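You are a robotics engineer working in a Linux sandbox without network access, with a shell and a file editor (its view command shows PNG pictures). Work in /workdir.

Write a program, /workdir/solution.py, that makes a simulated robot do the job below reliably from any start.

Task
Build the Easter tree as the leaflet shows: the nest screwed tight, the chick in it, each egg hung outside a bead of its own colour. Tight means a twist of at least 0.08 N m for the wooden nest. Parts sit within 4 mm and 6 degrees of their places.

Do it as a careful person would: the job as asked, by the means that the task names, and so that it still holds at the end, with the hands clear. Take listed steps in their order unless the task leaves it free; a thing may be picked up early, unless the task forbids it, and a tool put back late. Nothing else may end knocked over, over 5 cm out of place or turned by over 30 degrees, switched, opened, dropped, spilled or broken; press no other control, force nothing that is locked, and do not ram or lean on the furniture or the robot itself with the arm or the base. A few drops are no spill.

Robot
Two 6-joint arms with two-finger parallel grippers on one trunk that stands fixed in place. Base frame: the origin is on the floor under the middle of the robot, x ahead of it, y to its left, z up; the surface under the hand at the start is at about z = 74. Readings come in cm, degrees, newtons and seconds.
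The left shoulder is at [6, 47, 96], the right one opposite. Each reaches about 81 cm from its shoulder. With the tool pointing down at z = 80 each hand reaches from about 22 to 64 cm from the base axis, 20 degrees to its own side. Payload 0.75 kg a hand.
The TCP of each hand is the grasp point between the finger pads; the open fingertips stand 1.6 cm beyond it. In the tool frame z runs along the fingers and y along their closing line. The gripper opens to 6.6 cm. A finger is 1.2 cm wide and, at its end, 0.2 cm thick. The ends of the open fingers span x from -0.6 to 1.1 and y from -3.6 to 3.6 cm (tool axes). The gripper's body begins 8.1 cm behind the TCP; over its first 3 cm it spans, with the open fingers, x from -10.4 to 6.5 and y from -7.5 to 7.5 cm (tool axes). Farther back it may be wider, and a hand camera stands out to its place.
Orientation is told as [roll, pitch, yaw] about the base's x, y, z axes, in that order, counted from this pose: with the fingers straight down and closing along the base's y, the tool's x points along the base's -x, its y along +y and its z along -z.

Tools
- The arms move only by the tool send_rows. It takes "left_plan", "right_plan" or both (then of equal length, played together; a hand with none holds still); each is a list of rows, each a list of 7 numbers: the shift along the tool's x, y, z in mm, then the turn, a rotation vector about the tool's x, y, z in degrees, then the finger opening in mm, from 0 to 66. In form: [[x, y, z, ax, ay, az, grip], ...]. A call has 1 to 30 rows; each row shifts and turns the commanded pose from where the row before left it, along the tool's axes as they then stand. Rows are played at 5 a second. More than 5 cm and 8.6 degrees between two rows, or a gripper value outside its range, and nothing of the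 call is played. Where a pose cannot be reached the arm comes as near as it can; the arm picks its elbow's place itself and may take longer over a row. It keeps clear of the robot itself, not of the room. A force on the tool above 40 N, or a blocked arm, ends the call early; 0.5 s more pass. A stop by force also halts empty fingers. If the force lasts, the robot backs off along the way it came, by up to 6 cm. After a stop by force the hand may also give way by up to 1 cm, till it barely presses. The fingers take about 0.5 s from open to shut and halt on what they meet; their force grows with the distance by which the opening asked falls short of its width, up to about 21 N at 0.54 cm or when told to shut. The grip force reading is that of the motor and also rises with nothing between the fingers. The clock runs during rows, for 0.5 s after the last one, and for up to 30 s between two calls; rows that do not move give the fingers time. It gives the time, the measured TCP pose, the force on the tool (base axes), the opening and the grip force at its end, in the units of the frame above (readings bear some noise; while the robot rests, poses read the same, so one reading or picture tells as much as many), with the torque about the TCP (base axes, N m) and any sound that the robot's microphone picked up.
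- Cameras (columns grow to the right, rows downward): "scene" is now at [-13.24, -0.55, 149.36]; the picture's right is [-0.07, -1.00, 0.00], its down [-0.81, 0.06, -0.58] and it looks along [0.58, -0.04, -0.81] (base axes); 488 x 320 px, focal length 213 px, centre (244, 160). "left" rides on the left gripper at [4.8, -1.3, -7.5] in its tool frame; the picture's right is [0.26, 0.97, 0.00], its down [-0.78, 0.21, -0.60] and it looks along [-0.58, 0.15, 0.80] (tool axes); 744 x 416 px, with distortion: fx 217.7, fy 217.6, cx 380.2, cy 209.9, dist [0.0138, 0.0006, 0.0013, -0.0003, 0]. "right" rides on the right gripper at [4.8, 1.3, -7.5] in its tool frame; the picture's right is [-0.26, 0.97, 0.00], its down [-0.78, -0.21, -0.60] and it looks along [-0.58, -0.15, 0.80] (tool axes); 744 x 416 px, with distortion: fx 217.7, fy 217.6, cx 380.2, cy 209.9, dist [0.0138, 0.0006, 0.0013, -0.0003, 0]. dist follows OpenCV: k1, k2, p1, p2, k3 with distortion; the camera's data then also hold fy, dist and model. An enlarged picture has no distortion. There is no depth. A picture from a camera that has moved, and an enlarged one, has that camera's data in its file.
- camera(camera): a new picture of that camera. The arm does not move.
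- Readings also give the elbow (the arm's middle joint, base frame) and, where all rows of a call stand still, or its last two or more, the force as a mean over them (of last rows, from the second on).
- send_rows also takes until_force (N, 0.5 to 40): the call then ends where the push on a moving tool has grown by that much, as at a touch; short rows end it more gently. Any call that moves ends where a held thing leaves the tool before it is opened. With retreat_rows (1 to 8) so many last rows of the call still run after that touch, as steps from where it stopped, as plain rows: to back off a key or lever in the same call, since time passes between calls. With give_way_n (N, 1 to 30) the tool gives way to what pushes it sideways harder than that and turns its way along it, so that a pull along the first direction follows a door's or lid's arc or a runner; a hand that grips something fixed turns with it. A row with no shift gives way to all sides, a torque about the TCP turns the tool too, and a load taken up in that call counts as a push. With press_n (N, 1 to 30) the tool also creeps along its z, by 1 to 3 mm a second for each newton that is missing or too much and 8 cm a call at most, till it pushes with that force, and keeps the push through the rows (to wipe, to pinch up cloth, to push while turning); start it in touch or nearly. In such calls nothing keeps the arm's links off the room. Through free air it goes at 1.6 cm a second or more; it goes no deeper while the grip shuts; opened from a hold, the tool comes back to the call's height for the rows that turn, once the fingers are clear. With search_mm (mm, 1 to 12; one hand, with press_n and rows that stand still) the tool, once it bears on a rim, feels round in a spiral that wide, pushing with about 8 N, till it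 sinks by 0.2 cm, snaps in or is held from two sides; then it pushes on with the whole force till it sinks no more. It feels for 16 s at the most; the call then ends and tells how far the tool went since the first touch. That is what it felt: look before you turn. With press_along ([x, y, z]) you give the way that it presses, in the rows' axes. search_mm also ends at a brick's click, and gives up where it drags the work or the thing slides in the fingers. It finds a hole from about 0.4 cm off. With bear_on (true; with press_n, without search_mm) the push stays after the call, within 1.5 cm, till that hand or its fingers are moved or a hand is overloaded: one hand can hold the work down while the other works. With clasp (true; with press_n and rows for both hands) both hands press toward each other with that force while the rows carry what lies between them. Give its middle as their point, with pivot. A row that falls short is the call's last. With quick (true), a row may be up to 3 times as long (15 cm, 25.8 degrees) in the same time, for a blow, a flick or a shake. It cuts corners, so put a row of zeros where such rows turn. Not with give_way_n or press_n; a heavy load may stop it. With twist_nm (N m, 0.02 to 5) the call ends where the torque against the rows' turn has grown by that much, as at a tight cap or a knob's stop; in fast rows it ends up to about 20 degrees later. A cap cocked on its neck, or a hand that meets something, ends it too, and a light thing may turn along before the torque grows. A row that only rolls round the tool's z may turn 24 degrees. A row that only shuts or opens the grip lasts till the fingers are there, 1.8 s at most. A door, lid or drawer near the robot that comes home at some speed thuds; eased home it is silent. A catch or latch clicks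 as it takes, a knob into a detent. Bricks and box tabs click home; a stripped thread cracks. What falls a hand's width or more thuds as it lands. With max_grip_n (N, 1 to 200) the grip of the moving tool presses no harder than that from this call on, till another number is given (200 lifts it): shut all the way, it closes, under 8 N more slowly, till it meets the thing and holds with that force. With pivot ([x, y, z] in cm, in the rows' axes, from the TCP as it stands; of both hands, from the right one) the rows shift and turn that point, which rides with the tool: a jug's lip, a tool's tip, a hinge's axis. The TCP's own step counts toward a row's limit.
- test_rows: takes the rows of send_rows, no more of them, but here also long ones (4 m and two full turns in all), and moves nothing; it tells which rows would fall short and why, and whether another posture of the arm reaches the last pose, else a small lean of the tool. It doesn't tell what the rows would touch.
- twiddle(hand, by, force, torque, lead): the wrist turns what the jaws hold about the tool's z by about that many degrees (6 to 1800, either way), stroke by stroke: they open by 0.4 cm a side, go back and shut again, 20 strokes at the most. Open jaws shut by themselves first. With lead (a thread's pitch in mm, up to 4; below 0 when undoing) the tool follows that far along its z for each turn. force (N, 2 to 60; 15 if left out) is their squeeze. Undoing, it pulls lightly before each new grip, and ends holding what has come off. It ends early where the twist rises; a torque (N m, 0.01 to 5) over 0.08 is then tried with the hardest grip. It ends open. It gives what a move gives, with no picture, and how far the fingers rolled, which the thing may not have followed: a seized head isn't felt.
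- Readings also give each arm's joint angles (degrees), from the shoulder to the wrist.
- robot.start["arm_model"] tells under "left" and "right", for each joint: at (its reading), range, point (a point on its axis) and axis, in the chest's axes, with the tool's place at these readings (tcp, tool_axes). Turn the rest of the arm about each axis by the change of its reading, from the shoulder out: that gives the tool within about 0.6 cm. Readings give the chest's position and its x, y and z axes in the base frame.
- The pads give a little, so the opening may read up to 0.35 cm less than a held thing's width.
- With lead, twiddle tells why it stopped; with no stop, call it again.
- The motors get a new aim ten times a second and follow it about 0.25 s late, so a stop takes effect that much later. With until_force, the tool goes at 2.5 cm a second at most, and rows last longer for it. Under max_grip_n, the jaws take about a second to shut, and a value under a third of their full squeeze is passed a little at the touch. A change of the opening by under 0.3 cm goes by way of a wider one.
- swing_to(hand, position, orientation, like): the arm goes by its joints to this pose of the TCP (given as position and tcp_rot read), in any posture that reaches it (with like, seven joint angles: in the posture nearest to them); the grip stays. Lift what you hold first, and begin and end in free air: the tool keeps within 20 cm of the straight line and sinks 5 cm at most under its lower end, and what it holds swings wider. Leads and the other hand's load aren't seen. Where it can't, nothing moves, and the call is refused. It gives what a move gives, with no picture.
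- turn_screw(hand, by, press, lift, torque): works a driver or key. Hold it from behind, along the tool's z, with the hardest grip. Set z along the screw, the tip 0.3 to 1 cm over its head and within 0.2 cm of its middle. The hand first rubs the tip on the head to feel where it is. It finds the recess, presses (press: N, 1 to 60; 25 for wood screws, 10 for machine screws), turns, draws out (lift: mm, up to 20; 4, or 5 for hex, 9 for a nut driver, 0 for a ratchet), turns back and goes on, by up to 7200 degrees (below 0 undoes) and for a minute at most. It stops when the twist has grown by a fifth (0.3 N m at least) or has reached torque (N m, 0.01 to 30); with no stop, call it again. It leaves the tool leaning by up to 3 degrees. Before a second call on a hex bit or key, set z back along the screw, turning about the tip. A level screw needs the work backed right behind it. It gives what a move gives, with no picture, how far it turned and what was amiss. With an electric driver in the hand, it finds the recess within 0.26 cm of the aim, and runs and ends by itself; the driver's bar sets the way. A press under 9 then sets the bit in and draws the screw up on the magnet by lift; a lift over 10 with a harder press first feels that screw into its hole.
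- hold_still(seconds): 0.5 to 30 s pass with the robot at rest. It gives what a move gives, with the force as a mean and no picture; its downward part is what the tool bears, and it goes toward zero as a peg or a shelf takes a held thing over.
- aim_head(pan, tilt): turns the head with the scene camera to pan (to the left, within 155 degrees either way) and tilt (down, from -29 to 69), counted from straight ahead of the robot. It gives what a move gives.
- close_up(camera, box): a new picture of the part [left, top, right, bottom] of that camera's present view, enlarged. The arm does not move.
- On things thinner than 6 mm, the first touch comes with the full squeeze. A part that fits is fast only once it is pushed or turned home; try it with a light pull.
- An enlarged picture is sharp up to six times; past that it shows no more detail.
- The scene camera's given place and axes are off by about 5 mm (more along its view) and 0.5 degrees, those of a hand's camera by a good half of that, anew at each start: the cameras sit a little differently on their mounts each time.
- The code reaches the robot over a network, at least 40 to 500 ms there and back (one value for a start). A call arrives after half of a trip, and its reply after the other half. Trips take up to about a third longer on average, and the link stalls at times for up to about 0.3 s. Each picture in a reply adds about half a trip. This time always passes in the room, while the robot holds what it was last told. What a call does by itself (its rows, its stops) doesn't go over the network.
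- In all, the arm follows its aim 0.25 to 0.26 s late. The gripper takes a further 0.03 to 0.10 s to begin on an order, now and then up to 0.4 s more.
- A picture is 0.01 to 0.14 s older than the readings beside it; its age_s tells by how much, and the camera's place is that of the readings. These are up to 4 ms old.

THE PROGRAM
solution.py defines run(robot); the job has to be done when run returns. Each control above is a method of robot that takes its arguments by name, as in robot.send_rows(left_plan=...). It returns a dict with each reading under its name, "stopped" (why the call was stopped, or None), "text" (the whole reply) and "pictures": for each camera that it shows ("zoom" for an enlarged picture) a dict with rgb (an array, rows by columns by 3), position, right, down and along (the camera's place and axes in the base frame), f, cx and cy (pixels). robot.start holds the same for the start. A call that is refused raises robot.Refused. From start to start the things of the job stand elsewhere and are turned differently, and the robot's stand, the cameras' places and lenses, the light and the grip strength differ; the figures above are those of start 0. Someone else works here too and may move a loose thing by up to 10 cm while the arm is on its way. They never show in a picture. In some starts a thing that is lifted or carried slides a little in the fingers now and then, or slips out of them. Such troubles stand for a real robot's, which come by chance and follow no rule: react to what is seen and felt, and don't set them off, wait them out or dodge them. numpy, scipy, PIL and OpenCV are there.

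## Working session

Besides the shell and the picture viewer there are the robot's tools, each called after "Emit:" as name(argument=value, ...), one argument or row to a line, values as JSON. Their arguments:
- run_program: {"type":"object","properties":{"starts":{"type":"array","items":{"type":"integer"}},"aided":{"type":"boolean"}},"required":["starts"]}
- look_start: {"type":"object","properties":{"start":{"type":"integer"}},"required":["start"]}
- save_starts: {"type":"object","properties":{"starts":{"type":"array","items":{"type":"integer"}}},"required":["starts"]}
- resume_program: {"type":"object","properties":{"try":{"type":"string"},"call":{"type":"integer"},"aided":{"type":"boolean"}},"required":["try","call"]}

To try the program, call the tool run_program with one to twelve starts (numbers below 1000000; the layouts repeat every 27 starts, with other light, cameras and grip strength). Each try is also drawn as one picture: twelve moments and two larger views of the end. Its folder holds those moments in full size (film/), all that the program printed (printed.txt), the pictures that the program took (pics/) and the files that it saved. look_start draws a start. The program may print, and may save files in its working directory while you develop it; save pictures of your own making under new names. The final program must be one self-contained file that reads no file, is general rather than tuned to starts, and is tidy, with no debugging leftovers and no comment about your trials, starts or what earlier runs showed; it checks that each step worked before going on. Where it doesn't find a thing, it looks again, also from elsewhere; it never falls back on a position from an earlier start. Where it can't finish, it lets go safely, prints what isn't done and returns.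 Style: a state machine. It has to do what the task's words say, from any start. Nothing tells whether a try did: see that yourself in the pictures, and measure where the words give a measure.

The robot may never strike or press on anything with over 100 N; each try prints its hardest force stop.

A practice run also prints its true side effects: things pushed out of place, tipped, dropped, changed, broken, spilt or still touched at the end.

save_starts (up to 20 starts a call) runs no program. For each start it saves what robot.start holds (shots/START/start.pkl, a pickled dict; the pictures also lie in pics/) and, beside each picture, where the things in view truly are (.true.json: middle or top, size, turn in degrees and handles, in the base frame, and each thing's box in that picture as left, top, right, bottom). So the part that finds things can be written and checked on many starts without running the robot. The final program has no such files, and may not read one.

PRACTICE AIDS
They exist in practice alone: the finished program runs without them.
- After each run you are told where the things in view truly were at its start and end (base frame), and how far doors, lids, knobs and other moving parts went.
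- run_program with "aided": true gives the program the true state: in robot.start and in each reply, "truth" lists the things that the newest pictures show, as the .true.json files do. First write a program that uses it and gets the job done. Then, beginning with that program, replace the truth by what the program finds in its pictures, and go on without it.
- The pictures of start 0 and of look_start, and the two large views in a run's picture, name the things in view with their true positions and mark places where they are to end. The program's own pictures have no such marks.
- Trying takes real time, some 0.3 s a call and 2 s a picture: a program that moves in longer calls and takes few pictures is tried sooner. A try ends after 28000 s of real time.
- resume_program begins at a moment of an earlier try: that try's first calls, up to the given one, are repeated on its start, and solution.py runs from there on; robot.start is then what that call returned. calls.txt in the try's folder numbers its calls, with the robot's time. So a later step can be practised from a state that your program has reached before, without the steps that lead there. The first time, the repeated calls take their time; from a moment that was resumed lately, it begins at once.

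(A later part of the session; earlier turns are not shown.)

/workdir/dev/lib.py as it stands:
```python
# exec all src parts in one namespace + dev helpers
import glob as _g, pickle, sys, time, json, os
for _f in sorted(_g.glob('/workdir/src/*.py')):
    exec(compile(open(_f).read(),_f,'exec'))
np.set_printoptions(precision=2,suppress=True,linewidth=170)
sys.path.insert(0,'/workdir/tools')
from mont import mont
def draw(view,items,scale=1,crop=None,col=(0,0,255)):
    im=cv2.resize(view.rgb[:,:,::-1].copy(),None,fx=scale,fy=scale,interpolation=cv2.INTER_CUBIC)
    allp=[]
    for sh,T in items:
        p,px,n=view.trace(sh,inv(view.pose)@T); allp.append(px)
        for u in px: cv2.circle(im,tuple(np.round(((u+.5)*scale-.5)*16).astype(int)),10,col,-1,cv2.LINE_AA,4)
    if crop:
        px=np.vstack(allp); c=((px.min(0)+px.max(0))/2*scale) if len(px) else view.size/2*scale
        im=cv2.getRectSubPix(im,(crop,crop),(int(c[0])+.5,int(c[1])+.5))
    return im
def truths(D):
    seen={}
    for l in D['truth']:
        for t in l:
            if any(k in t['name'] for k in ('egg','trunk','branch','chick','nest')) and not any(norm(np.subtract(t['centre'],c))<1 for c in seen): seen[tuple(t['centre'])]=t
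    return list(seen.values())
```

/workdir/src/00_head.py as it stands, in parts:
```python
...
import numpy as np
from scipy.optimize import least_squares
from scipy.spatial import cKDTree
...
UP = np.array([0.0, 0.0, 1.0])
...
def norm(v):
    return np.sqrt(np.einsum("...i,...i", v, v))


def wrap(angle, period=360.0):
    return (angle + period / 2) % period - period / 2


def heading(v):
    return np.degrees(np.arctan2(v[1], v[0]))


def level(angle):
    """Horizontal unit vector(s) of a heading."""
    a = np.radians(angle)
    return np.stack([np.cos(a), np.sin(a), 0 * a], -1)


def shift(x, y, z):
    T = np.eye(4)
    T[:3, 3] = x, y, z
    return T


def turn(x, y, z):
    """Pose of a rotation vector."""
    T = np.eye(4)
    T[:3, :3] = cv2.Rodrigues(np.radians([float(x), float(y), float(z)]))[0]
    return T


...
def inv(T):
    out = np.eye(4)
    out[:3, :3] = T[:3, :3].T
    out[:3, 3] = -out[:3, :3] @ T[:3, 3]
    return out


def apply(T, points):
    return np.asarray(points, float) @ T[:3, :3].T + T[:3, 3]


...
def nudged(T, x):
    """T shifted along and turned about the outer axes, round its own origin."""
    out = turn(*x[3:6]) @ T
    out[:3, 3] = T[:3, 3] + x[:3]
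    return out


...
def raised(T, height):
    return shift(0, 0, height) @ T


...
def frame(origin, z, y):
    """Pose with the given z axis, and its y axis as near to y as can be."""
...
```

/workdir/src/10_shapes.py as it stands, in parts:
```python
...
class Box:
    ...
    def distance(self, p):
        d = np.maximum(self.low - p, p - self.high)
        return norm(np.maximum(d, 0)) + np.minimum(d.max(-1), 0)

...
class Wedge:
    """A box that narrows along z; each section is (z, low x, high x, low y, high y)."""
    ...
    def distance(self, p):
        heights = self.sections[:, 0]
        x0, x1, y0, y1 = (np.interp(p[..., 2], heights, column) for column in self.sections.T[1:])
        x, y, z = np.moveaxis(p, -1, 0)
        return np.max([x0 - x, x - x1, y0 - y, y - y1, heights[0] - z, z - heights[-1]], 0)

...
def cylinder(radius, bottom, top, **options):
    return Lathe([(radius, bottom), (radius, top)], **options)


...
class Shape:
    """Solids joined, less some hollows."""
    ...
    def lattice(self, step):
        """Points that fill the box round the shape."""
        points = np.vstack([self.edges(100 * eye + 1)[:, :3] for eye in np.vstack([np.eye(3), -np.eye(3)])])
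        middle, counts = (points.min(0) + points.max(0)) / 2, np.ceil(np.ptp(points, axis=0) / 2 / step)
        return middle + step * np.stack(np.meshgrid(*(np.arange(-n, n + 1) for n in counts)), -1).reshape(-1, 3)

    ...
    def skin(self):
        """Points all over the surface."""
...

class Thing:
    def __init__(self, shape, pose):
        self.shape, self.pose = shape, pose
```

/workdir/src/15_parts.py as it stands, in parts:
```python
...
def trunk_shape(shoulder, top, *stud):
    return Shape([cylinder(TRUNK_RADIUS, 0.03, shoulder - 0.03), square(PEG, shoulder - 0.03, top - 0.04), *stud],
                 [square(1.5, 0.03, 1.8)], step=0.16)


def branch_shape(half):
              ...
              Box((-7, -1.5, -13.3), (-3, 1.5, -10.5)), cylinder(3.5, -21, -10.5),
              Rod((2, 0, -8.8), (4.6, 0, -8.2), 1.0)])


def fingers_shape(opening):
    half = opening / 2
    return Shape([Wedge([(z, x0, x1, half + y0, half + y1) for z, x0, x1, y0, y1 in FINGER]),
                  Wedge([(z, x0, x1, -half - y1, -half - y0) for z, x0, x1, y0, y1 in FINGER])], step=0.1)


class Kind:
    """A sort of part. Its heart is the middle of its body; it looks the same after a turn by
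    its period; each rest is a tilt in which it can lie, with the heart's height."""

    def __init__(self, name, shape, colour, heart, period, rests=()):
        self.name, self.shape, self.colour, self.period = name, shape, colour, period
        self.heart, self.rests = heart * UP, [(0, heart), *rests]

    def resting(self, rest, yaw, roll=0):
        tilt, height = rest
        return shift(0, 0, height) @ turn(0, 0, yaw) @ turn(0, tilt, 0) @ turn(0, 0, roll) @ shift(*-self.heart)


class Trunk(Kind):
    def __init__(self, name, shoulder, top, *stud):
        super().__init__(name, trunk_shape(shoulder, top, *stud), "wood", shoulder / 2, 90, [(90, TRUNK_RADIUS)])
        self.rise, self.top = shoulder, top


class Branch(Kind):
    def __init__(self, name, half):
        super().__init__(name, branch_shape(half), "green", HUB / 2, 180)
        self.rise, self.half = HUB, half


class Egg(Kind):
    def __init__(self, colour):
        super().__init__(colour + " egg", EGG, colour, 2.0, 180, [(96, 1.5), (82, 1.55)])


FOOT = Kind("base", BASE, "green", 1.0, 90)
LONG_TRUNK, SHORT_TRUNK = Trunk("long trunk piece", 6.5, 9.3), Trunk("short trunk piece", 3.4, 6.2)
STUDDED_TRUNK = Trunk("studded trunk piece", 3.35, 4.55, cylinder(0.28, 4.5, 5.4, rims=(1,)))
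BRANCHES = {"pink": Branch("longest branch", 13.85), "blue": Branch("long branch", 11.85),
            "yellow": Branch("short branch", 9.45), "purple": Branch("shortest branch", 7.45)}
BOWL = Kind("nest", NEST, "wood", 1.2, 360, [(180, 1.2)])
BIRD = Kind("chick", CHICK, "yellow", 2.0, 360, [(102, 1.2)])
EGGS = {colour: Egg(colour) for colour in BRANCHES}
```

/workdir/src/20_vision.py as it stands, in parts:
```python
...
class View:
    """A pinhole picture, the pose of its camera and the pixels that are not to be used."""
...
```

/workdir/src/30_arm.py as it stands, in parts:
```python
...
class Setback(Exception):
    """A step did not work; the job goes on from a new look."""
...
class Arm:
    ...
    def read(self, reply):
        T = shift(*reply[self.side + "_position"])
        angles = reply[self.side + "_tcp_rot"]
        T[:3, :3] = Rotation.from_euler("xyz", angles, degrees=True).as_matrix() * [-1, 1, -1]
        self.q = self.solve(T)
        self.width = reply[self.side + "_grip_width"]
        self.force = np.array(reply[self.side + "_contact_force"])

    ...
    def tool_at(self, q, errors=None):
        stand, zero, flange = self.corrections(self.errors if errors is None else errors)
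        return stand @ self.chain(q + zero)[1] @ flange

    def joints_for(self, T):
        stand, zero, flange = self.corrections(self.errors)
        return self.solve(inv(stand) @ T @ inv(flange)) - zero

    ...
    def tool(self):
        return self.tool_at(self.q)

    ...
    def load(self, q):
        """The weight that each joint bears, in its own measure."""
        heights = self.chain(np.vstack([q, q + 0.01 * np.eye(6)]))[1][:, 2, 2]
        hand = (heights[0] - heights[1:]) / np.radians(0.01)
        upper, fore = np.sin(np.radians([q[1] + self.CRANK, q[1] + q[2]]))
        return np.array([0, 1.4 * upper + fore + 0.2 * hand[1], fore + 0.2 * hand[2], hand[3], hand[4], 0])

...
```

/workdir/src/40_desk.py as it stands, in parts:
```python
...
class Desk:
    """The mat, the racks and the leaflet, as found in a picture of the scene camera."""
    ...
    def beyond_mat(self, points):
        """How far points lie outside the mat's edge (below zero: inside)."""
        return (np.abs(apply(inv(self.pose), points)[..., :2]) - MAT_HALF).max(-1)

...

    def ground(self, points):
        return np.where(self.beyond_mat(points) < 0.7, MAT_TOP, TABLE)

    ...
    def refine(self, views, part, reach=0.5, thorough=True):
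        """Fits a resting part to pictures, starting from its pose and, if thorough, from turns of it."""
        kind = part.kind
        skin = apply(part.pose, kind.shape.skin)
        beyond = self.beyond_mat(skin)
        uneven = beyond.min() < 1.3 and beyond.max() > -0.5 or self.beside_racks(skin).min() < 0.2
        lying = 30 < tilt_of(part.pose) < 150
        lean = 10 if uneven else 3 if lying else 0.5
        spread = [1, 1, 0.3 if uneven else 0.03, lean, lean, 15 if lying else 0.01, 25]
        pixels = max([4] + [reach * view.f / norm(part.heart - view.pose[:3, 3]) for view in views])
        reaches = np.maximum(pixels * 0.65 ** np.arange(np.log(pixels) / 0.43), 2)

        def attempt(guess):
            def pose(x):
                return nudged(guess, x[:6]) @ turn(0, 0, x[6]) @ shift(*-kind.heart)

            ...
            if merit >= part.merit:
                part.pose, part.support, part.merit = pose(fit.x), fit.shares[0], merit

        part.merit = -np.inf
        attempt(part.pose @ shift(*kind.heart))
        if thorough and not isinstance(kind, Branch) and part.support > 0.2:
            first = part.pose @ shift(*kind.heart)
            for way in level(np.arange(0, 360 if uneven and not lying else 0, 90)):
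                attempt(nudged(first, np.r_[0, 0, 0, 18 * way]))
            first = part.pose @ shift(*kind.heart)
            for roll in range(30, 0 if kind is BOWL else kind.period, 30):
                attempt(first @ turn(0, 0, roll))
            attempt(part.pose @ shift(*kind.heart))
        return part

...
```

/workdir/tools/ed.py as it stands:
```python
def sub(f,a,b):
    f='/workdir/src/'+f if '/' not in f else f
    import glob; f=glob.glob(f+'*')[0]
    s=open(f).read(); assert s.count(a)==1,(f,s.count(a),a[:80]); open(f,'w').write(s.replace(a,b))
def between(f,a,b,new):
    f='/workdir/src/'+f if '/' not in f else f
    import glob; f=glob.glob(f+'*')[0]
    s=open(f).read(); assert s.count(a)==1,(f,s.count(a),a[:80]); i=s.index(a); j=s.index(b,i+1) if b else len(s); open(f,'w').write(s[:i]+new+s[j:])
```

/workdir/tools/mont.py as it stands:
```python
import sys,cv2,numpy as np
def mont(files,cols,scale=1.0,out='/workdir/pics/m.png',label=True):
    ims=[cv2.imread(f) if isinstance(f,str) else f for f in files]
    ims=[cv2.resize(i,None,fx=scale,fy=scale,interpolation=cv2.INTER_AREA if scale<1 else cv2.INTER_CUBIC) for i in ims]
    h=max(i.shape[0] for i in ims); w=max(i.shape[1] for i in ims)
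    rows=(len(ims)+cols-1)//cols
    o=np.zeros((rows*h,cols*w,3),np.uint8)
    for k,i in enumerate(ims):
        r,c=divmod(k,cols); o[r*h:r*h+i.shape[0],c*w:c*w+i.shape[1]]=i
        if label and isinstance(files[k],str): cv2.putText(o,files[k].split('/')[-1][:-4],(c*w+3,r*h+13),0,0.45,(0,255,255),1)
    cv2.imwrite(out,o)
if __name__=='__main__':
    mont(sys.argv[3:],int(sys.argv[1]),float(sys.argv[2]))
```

View /workdir/pics/m.png

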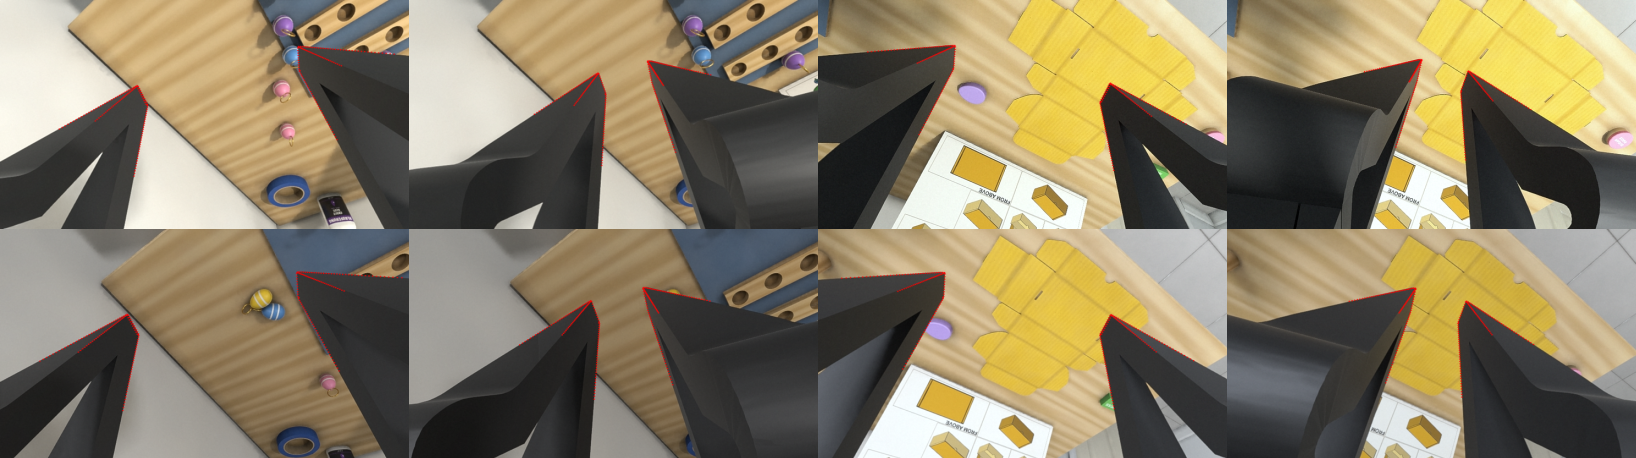

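```bash
cd /workdir
python3 - <<'EOF'
exec(open('tools/ed.py').read())
sub('15','[(96, 1.5), (82, 1.55)]','[(94, 1.5)]')
sub('40','lean = 10 if uneven else 3 if lying else 0.5','lean = 10 if uneven else 6 if lying else 0.5')
sub('40','''                attempt(nudged(first, np.r_[0, 0, 0, 18 * way]))
''','''                attempt(nudged(first, np.r_[0, 0, 0, 18 * way]))
            for roll in range(0, 180 if lying and isinstance(kind, Egg) else 0, 30):
                attempt(first @ turn(180, 0, 0) @ turn(0, 0, roll))
''')
sub('10','''

class Thing:''','''
    def cover(self, slack):
        """Rows of centre and radius of balls that hold the shape and stand out by the slack at most."""
        centres = self.lattice(max(slack / 2, 0.2))
        radii = slack - self.distance(centres)
        centres, radii = centres[radii > slack], radii[radii > slack]
        holds = np.array([norm(self.skin - centre) < radius for centre, radius in zip(centres, radii)])
        balls = []
        while holds.any():
            best = holds.sum(1).argmax()
            balls.append([*centres[best], radii[best]])
            holds = holds[:, ~holds[best]]
        return np.array(balls)


class Thing:''')
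sub('15','''              Rod((2, 0, -8.8), (4.6, 0, -8.2), 1.0)])''','''              Rod((2, 0, -8.8), (4.6, 0, -8.2), 1.0), Rod((5.4, -1.45, -8), (5.4, 1.45, -8), 1.15)], step=0.4)
SURROUNDINGS = Shape([Box((-20, -61, -1), (45, -60, 50)), Box((44, -61, -1), (45, 60, 50)),
                      Box((36, -60, -1), (45, -35, 16)), Box((-16, 56, -1), (14, 75, 2)),
                      Box((14, 56, -1), (30, 75, 28))], step=0.8)''')
between('15','class Kind:','class Trunk','''class Grasp:
    """A way to hold a part: the tool's pose in the part's frame, the width held and a cost."""

    def __init__(self, point, width, azimuth, pitch, depth, cost=0.0, aside=0.28):
        approach = apply(turn(*pitch * level(azimuth)), -UP)
        self.tool = frame(point, approach, level(azimuth)) @ shift(-aside, 0, -depth)
        self.point, self.width, self.pitch, self.cost = np.array(point, float), width, pitch, cost
        self.opening = width + 1.2


class Kind:
    """A sort of part. Its heart is the middle of its body; it looks the same after a turn by
    its period; each rest is a tilt in which it can lie, with the heart's height. Each hold is
    a point, the width there, azimuths, pitches, the place along the fingers and a cost."""

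    def __init__(self, name, shape, colour, heart, period, rests, holds):
        self.name, self.shape, self.colour, self.period = name, shape, colour, period
        self.heart, self.rests, self.holds = heart * UP, [(0, heart), *rests], holds

    def resting(self, rest, yaw):
        tilt, height = rest
        return shift(0, 0, height) @ turn(0, 0, yaw) @ turn(0, tilt, 0) @ shift(*-self.heart)

    @functools.cached_property
    def balls(self):
        return self.shape.cover(0.35)

    @functools.cached_property
    def grasps(self):
        grasps = [Grasp(point, width, azimuth, pitch, *rest) for point, width, azimuths, pitches, *rest
                  in self.holds for azimuth in azimuths for pitch in pitches]
        return [grasp for grasp in grasps
                if HAND.distance(apply(inv(grasp.tool), self.shape.skin[::3])).min() > 0.5 and
                fingers_shape(grasp.opening).distance(apply(inv(grasp.tool), self.shape.skin)).min() > 0.2]


ROUND, SQUARE = range(0, 360, 15), range(0, 360, 90)


def up_to(pitch):
    return range(-pitch, pitch + 1, 15)


''')
between('15','class Trunk',None,'''class Trunk(Kind):
    def __init__(self, name, shoulder, top, *stud):
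        holds = [(min(shoulder - 1.2, 3.6) * UP, 3.2, ROUND, up_to(120), 0.8, 0.2)]
        if not stud:
            holds.append(((shoulder + 1.4) * UP, PEG, SQUARE, up_to(60), 0.9))
        super().__init__(name, trunk_shape(shoulder, top, *stud), "wood", shoulder / 2, 90, [(90, 1.6)], holds)
        self.rise, self.top = shoulder, top


class Branch(Kind):
    def __init__(self, name, half):
        across = [side + skew for side in (90, 270) for skew in up_to(30)]
        super().__init__(name, branch_shape(half), "green", HUB / 2, 180, [],
                         [(0.7 * UP, 3.2, across, [0], 1.1), (0.7 * UP, 3.2, across, [-15, 15], 1.25, 0.1),
                          (0.7 * UP, 3.2, across, [-30, 30], 1.35, 0.3)])
        self.rise, self.half = HUB, half


class Egg(Kind):
    def __init__(self, colour):
        super().__init__(colour + " egg", EGG, colour, 2.0, 180, [(94, 1.5)],
                         [(1.9 * UP, 3.0, ROUND, up_to(135), 0.75), (2.15 * UP, 3.0, ROUND, up_to(60), 1.15, 1.0)])


FOOT = Kind("base", BASE, "green", 1.0, 90, [], [(3.0 * UP, PEG, SQUARE, up_to(30), 1.15)])
LONG_TRUNK, SHORT_TRUNK = Trunk("long trunk piece", 6.5, 9.3), Trunk("short trunk piece", 3.4, 6.2)
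STUDDED_TRUNK = Trunk("studded trunk piece", 3.4, 4.55, cylinder(0.28, 4.5, 5.4, rims=(1,)))
BRANCHES = {"pink": Branch("longest branch", 13.85), "blue": Branch("long branch", 11.85),
            "yellow": Branch("short branch", 9.45), "purple": Branch("shortest branch", 7.45)}
BOWL = Kind("nest", NEST, "wood", 1.2, 360, [(180, 1.2)],
            [(1.75 * UP, 4.2, ROUND, [0], 0.6, 0.0, 0.0), (1.75 * UP, 4.2, ROUND, up_to(60), 0.85, 0.1)])
BIRD = Kind("chick", CHICK, "yellow", 2.0, 360, [(102, 1.2)],
            [((0.17, 0, 3.28), 2.06, ROUND, up_to(105), 0.9)])
EGGS = {colour: Egg(colour) for colour in BRANCHES}


''')
sub('15','''def fingers_shape(opening):''','''@functools.lru_cache(64)
def fingers_shape(opening):''')
EOF
cat > src/50_plan.py <<'EOF'
# ---------------------------------------------------------------- planning

BACK_OFF, LIFT = 7.0, 4.0


@functools.cache
def hand_balls():
    return HAND.cover(0.9) + [0, 0, 0, 0.2]


@functools.cache
def finger_balls():
    root, tip = (Shape([Wedge(sections)], step=0.12) for sections in (FINGER[:3], FINGER[2:]))
    end = [(x, 0.05, 1.5, 0.25) for x in (-0.05, 0.32, 0.7)]
    return np.vstack([root.cover(0.55), tip.cover(0.27), end])


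def jaws_balls(opening):
    one = finger_balls() + [0, opening / 2, 0, 0]
    return np.vstack([one, one * [1, -1, 1, 1]])


def carried(poses, points):
    """Points of a frame for each of many poses of it."""
    return points[:, :3] @ np.swapaxes(poses[..., :3, :3], -1, -2) + poses[..., None, :3, 3]


class Obstacles:
    """Tells how far an arm keeps from some things and from the desk."""

    FAR = 2.5

    def __init__(self, desk, things):
        self.desk = desk
        things = [*things, desk.racks, desk.leaflet, Thing(SURROUNDINGS, desk.pose)]
        self.points = cKDTree(np.vstack([apply(thing.pose, thing.shape.skin) for thing in things]))

    def gap(self, poses, balls):
        distances = self.points.query(carried(poses, balls), distance_upper_bound=balls[:, 3].max() + self.FAR)[0]
        return np.minimum((distances - balls[:, 3]).min(-1), self.FAR)

    def height(self, poses, balls):
        centres = carried(poses, balls)
        return (centres[..., 2] - balls[:, 3] - self.desk.ground(centres)).min(-1)

    def arm_gap(self, arm, q, opening):
        tools, elbows = arm.tool_at(q), arm.chain(q)[0]
        wrists = tools[:, :3, 3] - arm.TOOL * tools[:, :3, 2]
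        forearm = self.points.query(np.linspace(wrists, elbows, 9), distance_upper_bound=9)[0].min(0) - 6
        return np.min([self.gap(tools, jaws_balls(opening)), self.gap(tools, hand_balls()),
                       self.height(tools, hand_balls()), forearm, wrists[:, 2] - MAT_TOP - 5], 0)

    def route(self, arm, goal, cargo=None):
        """Joint angles of a short free way to a goal; cargo is balls in the tool frame."""
        balls = jaws_balls(arm.opening) if cargo is None else cargo

        def gaps(q):
            tools = arm.tool_at(q)
            return np.min([self.arm_gap(arm, q, max(arm.width, arm.opening)), self.gap(tools, balls),
                           self.height(tools, balls)], 0)

        ends = np.array([arm.q, goal])
        random = np.random.default_rng(0)
        nodes = [ends]
        for count, spread in ((40, 2.5), (60, 6), (60, 12)):
            shares = np.clip(random.uniform(-0.3, 1.3, (count, 1)), 0, 1)
            tools = arm.tool_at(ends[0] + shares * (ends[1] - ends[0]))
            tools[:, :3, 3] += spread * (random.normal(size=(count, 3)) * [1, 1, 0.6] + UP)
            q = arm.joints_for(tools)
            q = q[arm.room(q) > 0]
            nodes.append(q[gaps(q) > 2])
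        nodes = np.vstack(nodes)
        margins = np.minimum(gaps(nodes) - 0.15, 1.5)
        places = arm.tool_at(nodes)[:, :3, 3]
        lengths = norm(places[:, None] - places) + 0.2 * norm(nodes[:, None] - nodes) + 3
        costs, free = lengths.copy(), set()
        for _ in range(600):
            before = dijkstra(costs, indices=0, return_predecessors=True)[1]
            if before[1] < 0:
                break
            way = [1]
            while way[0]:
                way.insert(0, before[way[0]])
            for a, b in sorted(set(zip(way, way[1:])) - free):
                count = int(lengths[a, b] / 1.5) + 2
                along = np.linspace(0, lengths[a, b], count)
                needed = np.minimum(np.minimum(margins[a] + along / 8, margins[b] + along[::-1] / 8), 1.5)
                if np.any(gaps(np.linspace(nodes[a], nodes[b], count)) < needed):
                    costs[a, b] = costs[b, a] = 0
                    break
                free.add((a, b))
            else:
                return nodes[way[1:]]
        raise Setback(f"no free way for the {arm.side} arm")


class Station:
    """A place of a part, the poses on its way there, and what each arm's grasps cost at it."""

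    def __init__(self, pose, way=None, cost=0.0):
        self.pose, self.way, self.cost = pose, way or [raised(pose, LIFT)], cost
        self.costs, self.checked = None, False

    def reckon(self, arms, kind, obstacles):
        """Costs by reach and by the desk top alone."""
        grasps = np.array([grasp.tool for grasp in kind.grasps])
        tools = self.pose @ grasps
        tips = np.array([[(x, y * grasp.opening / 2, 1.61, 1) for x in (-0.19, 0.84) for y in (-1, 1)]
                         for grasp in kind.grasps]) @ np.swapaxes(tools[:, :3], 1, 2)
        fits = ((tips[..., 2] - obstacles.desk.ground(tips, 0.2)).min(1) > 0.1) & (tools[:, 2, 2] < 0.1)
        self.costs = np.full((len(arms), len(grasps)), np.inf)
        for costs, arm in zip(self.costs, arms):
            some = np.flatnonzero(fits)
            room = np.full(len(some), 90.0)
            for poses in (tools, tools @ shift(0, 0, -BACK_OFF), self.way[0] @ grasps):
                room = np.minimum(room, arm.room(arm.joints_for(poses[some])))
                some, room = some[room > 0], room[room > 0]
            costs[some] = self.cost + 1 + 1.2 * np.exp(-room / 7) + np.array([kind.grasps[k].cost for k in some]) / 2

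    def check(self, arms, kind, obstacles):
        """Adds the costs of coming near to other things."""
        self.checked = True
        openings = np.array([grasp.opening for grasp in kind.grasps])
        for (costs, arm), opening in itertools.product(zip(self.costs, arms), np.unique(openings)):
            some = np.flatnonzero(np.isfinite(costs) & (openings == opening))
            gap, before = np.full(len(some), obstacles.FAR), costs.copy()
            costs[some] = np.inf
            stops = [(self.pose, back, opening) for back in (0, 1.5, 3, 5, BACK_OFF)]
            for pose, back, width in stops + [(pose, 0, opening - 1.2) for pose in self.way]:
                if len(some):
                    tools = pose @ np.array([kind.grasps[k].tool for k in some]) @ shift(0, 0, -back)
                    gap = np.minimum(gap, obstacles.arm_gap(arm, arm.joints_for(tools), width))
                    some, gap = some[gap > 0], gap[gap > 0]
            costs[some] = before[some] + 3 * np.exp(-gap / 0.35)


def next_move(arms, kind, start, spots, goals, obstacles):
    """The first of the cheapest moves from the start to a goal, by way of spots where need be:
    the arm, the grasp and the station to go to. None if there is no such chain."""
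    stations = goals + spots
    for station in [start] + stations:
        if station.costs is None:
            station.reckon(arms, kind, obstacles)
    if not start.checked:
        start.check(arms, kind, obstacles)
    while stations:
        costs = np.array([station.costs.ravel() for station in stations])
        ahead = np.r_[np.zeros(len(goals)), np.full(len(spots), np.inf)]
        for _ in range(4):
            ahead[len(goals):] = (costs + (costs + ahead[:, None]).min(0)).min(1)[len(goals):]
        held = costs + ahead[:, None]
        chain, here = [], start
        while here not in goals:
            totals = here.costs.ravel() + held.min(0)
            if np.isinf(totals.min()) or len(chain) > 6:
                return None
            here = stations[held[:, totals.argmin()].argmin()]
            arm, grasp = divmod(totals.argmin(), len(kind.grasps))
            chain.append((arms[arm], kind.grasps[grasp], here))
        unchecked = [station for *_, station in chain if not station.checked]
        if not unchecked:
            next_move.chain = chain
            return chain[0]
        for station in unchecked:
            station.check(arms, kind, obstacles)
    return None


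EOF
sed -i 's/^from scipy.optimize import least_squares/from scipy.sparse.csgraph import dijkstra/' src/00_head.py
python3 - <<'EOF'
exec(open('/workdir/tools/ed.py').read())
sub('40','''    def ground(self, points):
        return np.where(self.beyond_mat(points) < 0.7, MAT_TOP, TABLE)''','''    def ground(self, points, overhang=0.7):
        return np.where(self.beyond_mat(points) < overhang, MAT_TOP, TABLE)''')
EOF
cat > /tmp/g.py <<'EOF'
import sys; sys.path.insert(0,'/workdir/dev')
from lib import *
class R: start=pickle.load(open('shots/0/start.pkl','rb'))
A=Arm(R,'right')
D=pickle.load(open(f'data/survey0.pkl','rb')); v=View(D['pano']); d=Desk(v)
t=time.time(); print(len(hand_balls()),len(finger_balls()),time.time()-t)
E=EGGS['pink']; print(len(E.grasps),len(E.balls),time.time()-t)
ST=[LONG_TRUNK,BRANCHES['pink'],SHORT_TRUNK,BRANCHES['blue'],SHORT_TRUNK,BRANCHES['yellow'],STUDDED_TRUNK,BRANCHES['purple']]
for dist,bear in ((51,41),):
  for off in (0,15,30,45,60,75,90,105,120,135,150,165):
    B=shift(*(A.shoulder+dist*level(bear))[:2],MAT_TOP)@turn(0,0,bear+off)
    things=[Thing(BASE,B)]; z=2.0; br={}
    for i,k in enumerate(ST):
        T=B@shift(0,0,z)@turn(0,0,90*(i//2)); things.append(Thing(k.shape,T)); z+=k.rise; br[k]=T
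    things+= [Thing(NEST,B@shift(0,0,z)),Thing(CHICK,B@shift(0,0,z+1.3))]
    out=[]
    for c,k in BRANCHES.items():
        for side in (0,180):
            O=Obstacles(d,things)
            P=[br[k]@turn(0,0,side)@shift(k.half+x,0,zz-RING_HEIGHT) for x,zz in ((1.5,2.3),(-.35,1.85),(-2.05,.6),(-2.25,.2))]
            s=Station(P[-1],P[:-1]); s.reckon([A],E,O); s.check([A],E,O); c0=s.costs[0]; g=E.grasps[c0.argmin()]
            out.append('%3d %.1f p%3d'%((c0<2.2).sum(),c0.min(),g.pitch))
            things.append(Thing(EGG,raised(P[-1],-.3)))
    print(dist,off,' |'.join(out))
print(time.time()-t)
EOF
python3 /tmp/g.py
```

```text
57 42 0.4049417972564697
672 14 0.6114718914031982
51 0   0 inf p-135 | 32 1.4 p-60 | 44 1.1 p 60 | 41 1.1 p 60 | 86 1.1 p 60 |  0 inf p-135 | 58 1.1 p 60 | 59 1.1 p-75
51 15   0 inf p-135 | 31 1.3 p-60 | 56 1.1 p 60 | 24 1.3 p 60 | 87 1.1 p 60 |  0 inf p-135 | 38 1.1 p 60 | 79 1.0 p-75
51 30   0 inf p-135 | 36 1.2 p 45 | 62 1.0 p 60 | 12 1.5 p 60 | 84 1.0 p 60 |  0 2.7 p 60 | 26 1.2 p 75 | 80 1.0 p 75
51 45   0 2.6 p-75 | 39 1.1 p 45 | 60 1.0 p 60 |  3 1.9 p 60 | 82 1.0 p 60 |  6 1.6 p 75 | 13 1.5 p-75 | 83 1.0 p 75
51 60   4 1.9 p-75 | 39 1.1 p-60 | 67 1.1 p 60 |  0 3.0 p-75 | 81 1.0 p 60 | 22 1.3 p 75 |  2 2.1 p-75 | 96 1.0 p-75
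51 75  10 1.4 p-60 | 34 1.2 p 30 | 69 1.1 p 75 |  0 inf p-135 | 77 1.0 p-75 | 39 1.1 p 60 |  0 3.8 p 60 |100 1.1 p 60
51 90  31 1.3 p-60 | 23 1.2 p-60 | 65 1.1 p 60 |  0 inf p-135 | 60 1.1 p 60 | 59 1.1 p-75 |  0 inf p-135 |105 1.1 p 60
51 105  45 1.2 p 30 |  8 1.4 p-60 | 66 1.1 p 60 |  0 inf p-135 | 36 1.1 p 60 | 77 1.0 p-75 |  0 3.8 p 60 |101 1.1 p-75
51 120  50 1.1 p-60 |  1 1.8 p-60 | 63 1.0 p 60 |  0 2.8 p 75 | 24 1.3 p 75 | 78 1.0 p 60 |  2 2.0 p 75 | 97 1.0 p-75
51 135  48 1.1 p-60 |  0 3.8 p-60 | 56 1.0 p 60 |  5 1.8 p 75 |  6 1.6 p 75 | 82 1.0 p 60 | 14 1.4 p 75 | 85 1.0 p 75
51 150  50 1.1 p 45 |  0 inf p-135 | 58 1.0 p 60 | 15 1.5 p 60 |  0 2.8 p 60 | 85 1.0 p 75 | 27 1.2 p 75 | 82 1.0 p 75
51 165  39 1.3 p 45 |  0 inf p-135 | 51 1.1 p 60 | 29 1.2 p 60 |  0 inf p-135 | 86 1.1 p 60 | 42 1.1 p 60 | 79 1.0 p-75
13.779499769210815
```

```bash
cd /workdir && python3 - <<'EOF'
s=open('/tmp/g.py').read()
s=s.replace("((51,41),)","((51,41),(48,44),(45,47))").replace("(0,15,30,45,60,75,90,105,120,135,150,165)","(40,50,60,120,130,140)")
s=s.replace("s.reckon([A],E,O);","s.reckon([A],E,O); n0=(s.costs<2.2).sum();").replace("out.append('%3d %.1f p%3d'%((c0<2.2).sum(),c0.min(),g.pitch))","""
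            T=P[-1]@g.tool; q=A.joints_for(T)
            if norm(P[-1][:2,3]-A.shoulder[:2])>dist: out.append('%2d/%2d %.1f p%3d h%4d r%2d'%((c0<2.2).sum(),n0,c0.min(),g.pitch,wrap(heading(T[:3,2])-heading(P[-1][:3,0])),A.room(q)))""")
open('/tmp/g2.py','w').write(s)
EOF
python3 /tmp/g2.py
```

```text
57 42 0.32480382919311523
672 14 0.5020084381103516
51 40  0/101 4.0 p 60 h -90 r10 | 4/146 1.7 p 60 h 105 r16 | 6/154 1.8 p 75 h-105 r13 |16/181 1.3 p 75 h 120 r19
51 50  0/125 2.3 p-75 h -90 r10 | 0/130 2.2 p-75 h  90 r13 |14/173 1.5 p 75 h-105 r20 | 7/167 1.5 p-75 h 105 r22
51 60  4/149 1.9 p-75 h-105 r 9 | 0/115 3.0 p-75 h  90 r 7 |22/201 1.3 p 75 h-120 r18 | 2/160 2.1 p-75 h 105 r15
51 120  1/149 1.8 p-60 h 105 r15 | 0/115 2.8 p 75 h -90 r 6 |24/201 1.3 p 75 h 120 r18 | 2/160 2.0 p 75 h-105 r14
51 130  0/125 3.2 p-75 h  90 r10 | 1/130 2.0 p 75 h -90 r13 |14/173 1.5 p 75 h 105 r20 | 8/167 1.5 p 75 h-105 r22
51 140  0/101 inf p-135 h -90 r-36 | 6/146 1.6 p 60 h-105 r16 | 5/154 1.8 p 75 h 105 r13 |17/181 1.3 p 75 h-120 r19
48 40  0/144 2.5 p-75 h -90 r 8 | 9/227 1.6 p 60 h 105 r21 | 8/215 1.5 p 75 h-105 r18 |23/273 1.2 p 75 h 120 r24
48 50  3/173 2.0 p-60 h-104 r13 | 4/170 1.8 p 60 h 105 r15 |17/250 1.4 p 60 h-120 r22 |16/231 1.4 p 60 h 120 r22
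48 60  8/231 1.6 p-60 h-120 r12 | 0/154 2.4 p-75 h  90 r12 |27/266 1.2 p 60 h-135 r20 | 6/203 1.6 p-75 h 105 r21
48 120  4/231 1.7 p-60 h 120 r12 | 1/154 2.1 p 75 h -90 r11 |28/266 1.2 p 60 h 135 r20 | 7/203 1.5 p 75 h-105 r20
48 130  2/173 1.9 p-60 h 105 r13 | 6/170 1.8 p 60 h-105 r15 |17/250 1.4 p 60 h 120 r22 |17/231 1.4 p 75 h-105 r26
48 140  0/144 2.5 p-75 h  90 r 8 |12/227 1.5 p 75 h-105 r15 | 9/215 1.5 p 75 h 105 r18 |24/273 1.2 p 75 h-120 r24
45 40  1/227 2.1 p-60 h-105 r11 |14/270 1.5 p 60 h 120 r17 |17/279 1.4 p 60 h-120 r20 |31/301 1.2 p 75 h 120 r28
45 50  7/246 1.8 p-75 h-105 r10 | 9/254 1.7 p 60 h 105 r19 |25/288 1.3 p 75 h-120 r20 |19/287 1.3 p 60 h 120 r28
45 60 12/269 1.5 p-60 h-120 r16 | 3/239 2.0 p 60 h 105 r13 |41/315 1.2 p 60 h-135 r25 |13/285 1.5 p-75 h 105 r26
45 120  7/269 1.5 p-60 h 120 r16 | 4/239 1.9 p 75 h -90 r15 |41/315 1.2 p 60 h 135 r25 |14/285 1.4 p 75 h-105 r25
45 130  4/246 1.8 p-60 h 105 r17 |11/254 1.6 p 60 h-105 r19 |27/288 1.3 p 75 h 120 r20 |20/287 1.3 p 60 h-120 r28
45 140  1/227 2.1 p-60 h 105 r11 |18/270 1.4 p 60 h-120 r17 |17/279 1.4 p 60 h 120 r20 |34/301 1.2 p 75 h-120 r28
18.27427911758423
```

```bash
cd /workdir && python3 - <<'EOF'
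s=open('/tmp/g.py').read()
s=s.replace("((51,41),)","((50,42),)").replace("(0,15,30,45,60,75,90,105,120,135,150,165)","(50,)")
s=s.replace("s.reckon([A],E,O);","s.reckon([A],E,O); c1=s.costs[0].copy();").replace("out.append('%3d %.1f p%3d'%((c0<2.2).sum(),c0.min(),g.pitch))","""
            if norm(P[-1][:2,3]-A.shoulder[:2])>dist:
              for j in np.argsort(c0)[:4]:
                g=E.grasps[j]; T=np.array([p@g.tool for p in P]+[P[-1]@g.tool@shift(0,0,-b) for b in (3,7)]); q=A.joints_for(T); W=T[:,:3,3]-20*T[:,:3,2]
                print(c,'%.1f %.1f p%d h%d'%(c1[j],c0[j],g.pitch,wrap(heading(T[0,:3,2])-heading(P[-1][:3,0]))),np.round(q[3]),'room',A.room(q).round(),'jaw %.1f'%O.gap(T,jaws_balls(4.2)).min(),'hand',O.gap(T,hand_balls()).round(1),'gnd %.1f'%O.height(T,hand_balls()).min(),'fore %.1f'%O.points.query(np.linspace(W,A.chain(q)[0],9))[0].min())""")
open('/tmp/g2.py','w').write(s)
EOF
python3 /tmp/g2.py
```

```text
57 42 0.3013935089111328
672 14 0.46596741676330566
pink 1.5 2.2 p-60 h-105 [ 68.  56.  69. -69.  67. 118.] room [ 5.  9. 10. 10. 13. 15.] jaw 0.5 hand [2.5 2.5 2.5 2.5 2.5 2.5] gnd 3.4 fore 14.2
pink 1.3 2.3 p-75 h-90 [ 69.  55.  85. -97.  64. 138.] room [10. 11. 12. 11. 14. 17.] jaw 0.3 hand [2.5 2.5 2.5 2.5 2.5 2.5] gnd 0.8 fore 12.6
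pink 1.4 2.4 p45 h-105 [ 65.  52.  68. -52.  61. -75.] room [ 8. 12. 14. 14. 17. 21.] jaw 0.3 hand [2.5 2.5 2.5 2.5 2.5 2.5] gnd 3.8 fore 13.4
pink 2.0 2.8 p-60 h-105 [ 69.  55.  70. -68.  67. 118.] room [ 6.  9. 11. 11. 13. 16.] jaw 0.4 hand [2.5 2.5 2.5 2.5 2.5 2.5] gnd 3.9 fore 14.6
blue 1.2 2.2 p-75 h90 [  16.   51.   81.   88.   70. -129.] room [12. 14. 15. 15. 17. 19.] jaw 0.3 hand [2.5 2.5 1.9 1.5 1.6 2.5] gnd 5.4 fore 12.5
blue 1.7 2.2 p60 h105 [18. 55. 63. 63. 76. 66.] room [ 4.  9. 11. 11. 13. 14.] jaw 0.5 hand [1.8 2.5 2.5 2.5 2.5 2.5] gnd 4.5 fore 10.3
blue 1.6 2.3 p-60 h105 [  18.   54.   63.   63.   76. -113.] room [ 5.  9. 12. 12. 13. 15.] jaw 0.5 hand [2.4 2.5 2.5 2.5 2.5 2.5] gnd 8.0 fore 10.6
blue 1.4 2.5 p45 h105 [21. 50. 62. 48. 72. 77.] room [ 7. 12. 15. 16. 18. 20.] jaw 0.3 hand [2.5 2.5 2.5 2.5 2.5 2.5] gnd 8.4 fore 12.7
yellow 1.1 1.4 p75 h-105 [ 69.  44.  85. -83.  74. -53.] room [19. 21. 22. 22. 23. 25.] jaw 0.7 hand [2.5 2.5 1.7 1.4 2.5 2.5] gnd 5.4 fore 14.9
yellow 1.2 1.5 p60 h-120 [ 67.  47.  67. -61.  82. -66.] room [12. 16. 19. 19. 19. 20.] jaw 1.0 hand [2.5 2.5 2.5 2.5 2.5 2.5] gnd 9.1 fore 15.5
yellow 1.2 1.5 p90 h-105 [ 70.  51.  84. -95.  85. -45.] room [12. 15. 15. 15. 15. 16.] jaw 0.8 hand [2.5 2.5 1.2 1.  2.5 2.5] gnd 2.2 fore 13.7
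yellow 1.2 1.5 p-60 h-120 [ 67.  47.  67. -61.  82. 113.] room [13. 17. 19. 19. 20. 20.] jaw 0.9 hand [2.5 2.5 2.5 2.5 2.5 2.5] gnd 12.6 fore 15.5
purple 1.1 1.5 p-75 h105 [  17.   41.   78.   77.   83. -119.] room [19. 23. 25. 25. 25. 25.] jaw 0.6 hand [2.5 2.5 1.  0.7 2.5 2.5] gnd 14.6 fore 14.9
purple 1.1 1.5 p75 h105 [17. 42. 79. 77. 83. 60.] room [19. 22. 24. 24. 25. 25.] jaw 0.6 hand [2.5 2.4 0.9 0.7 2.5 2.5] gnd 10.0 fore 14.7
purple 1.0 1.6 p60 h105 [19. 37. 77. 63. 77. 70.] room [23. 26. 29. 29. 30. 31.] jaw 0.5 hand [2.5 2.5 2.  1.6 2.5 2.5] gnd 13.7 fore 16.0
purple 1.0 1.7 p-60 h105 [  19.   37.   76.   63.   77. -109.] room [23. 27. 29. 29. 30. 31.] jaw 0.4 hand [2.5 2.5 2.5 2.1 2.5 2.5] gnd 17.2 fore 16.2
50 50 
2.334845781326294
```

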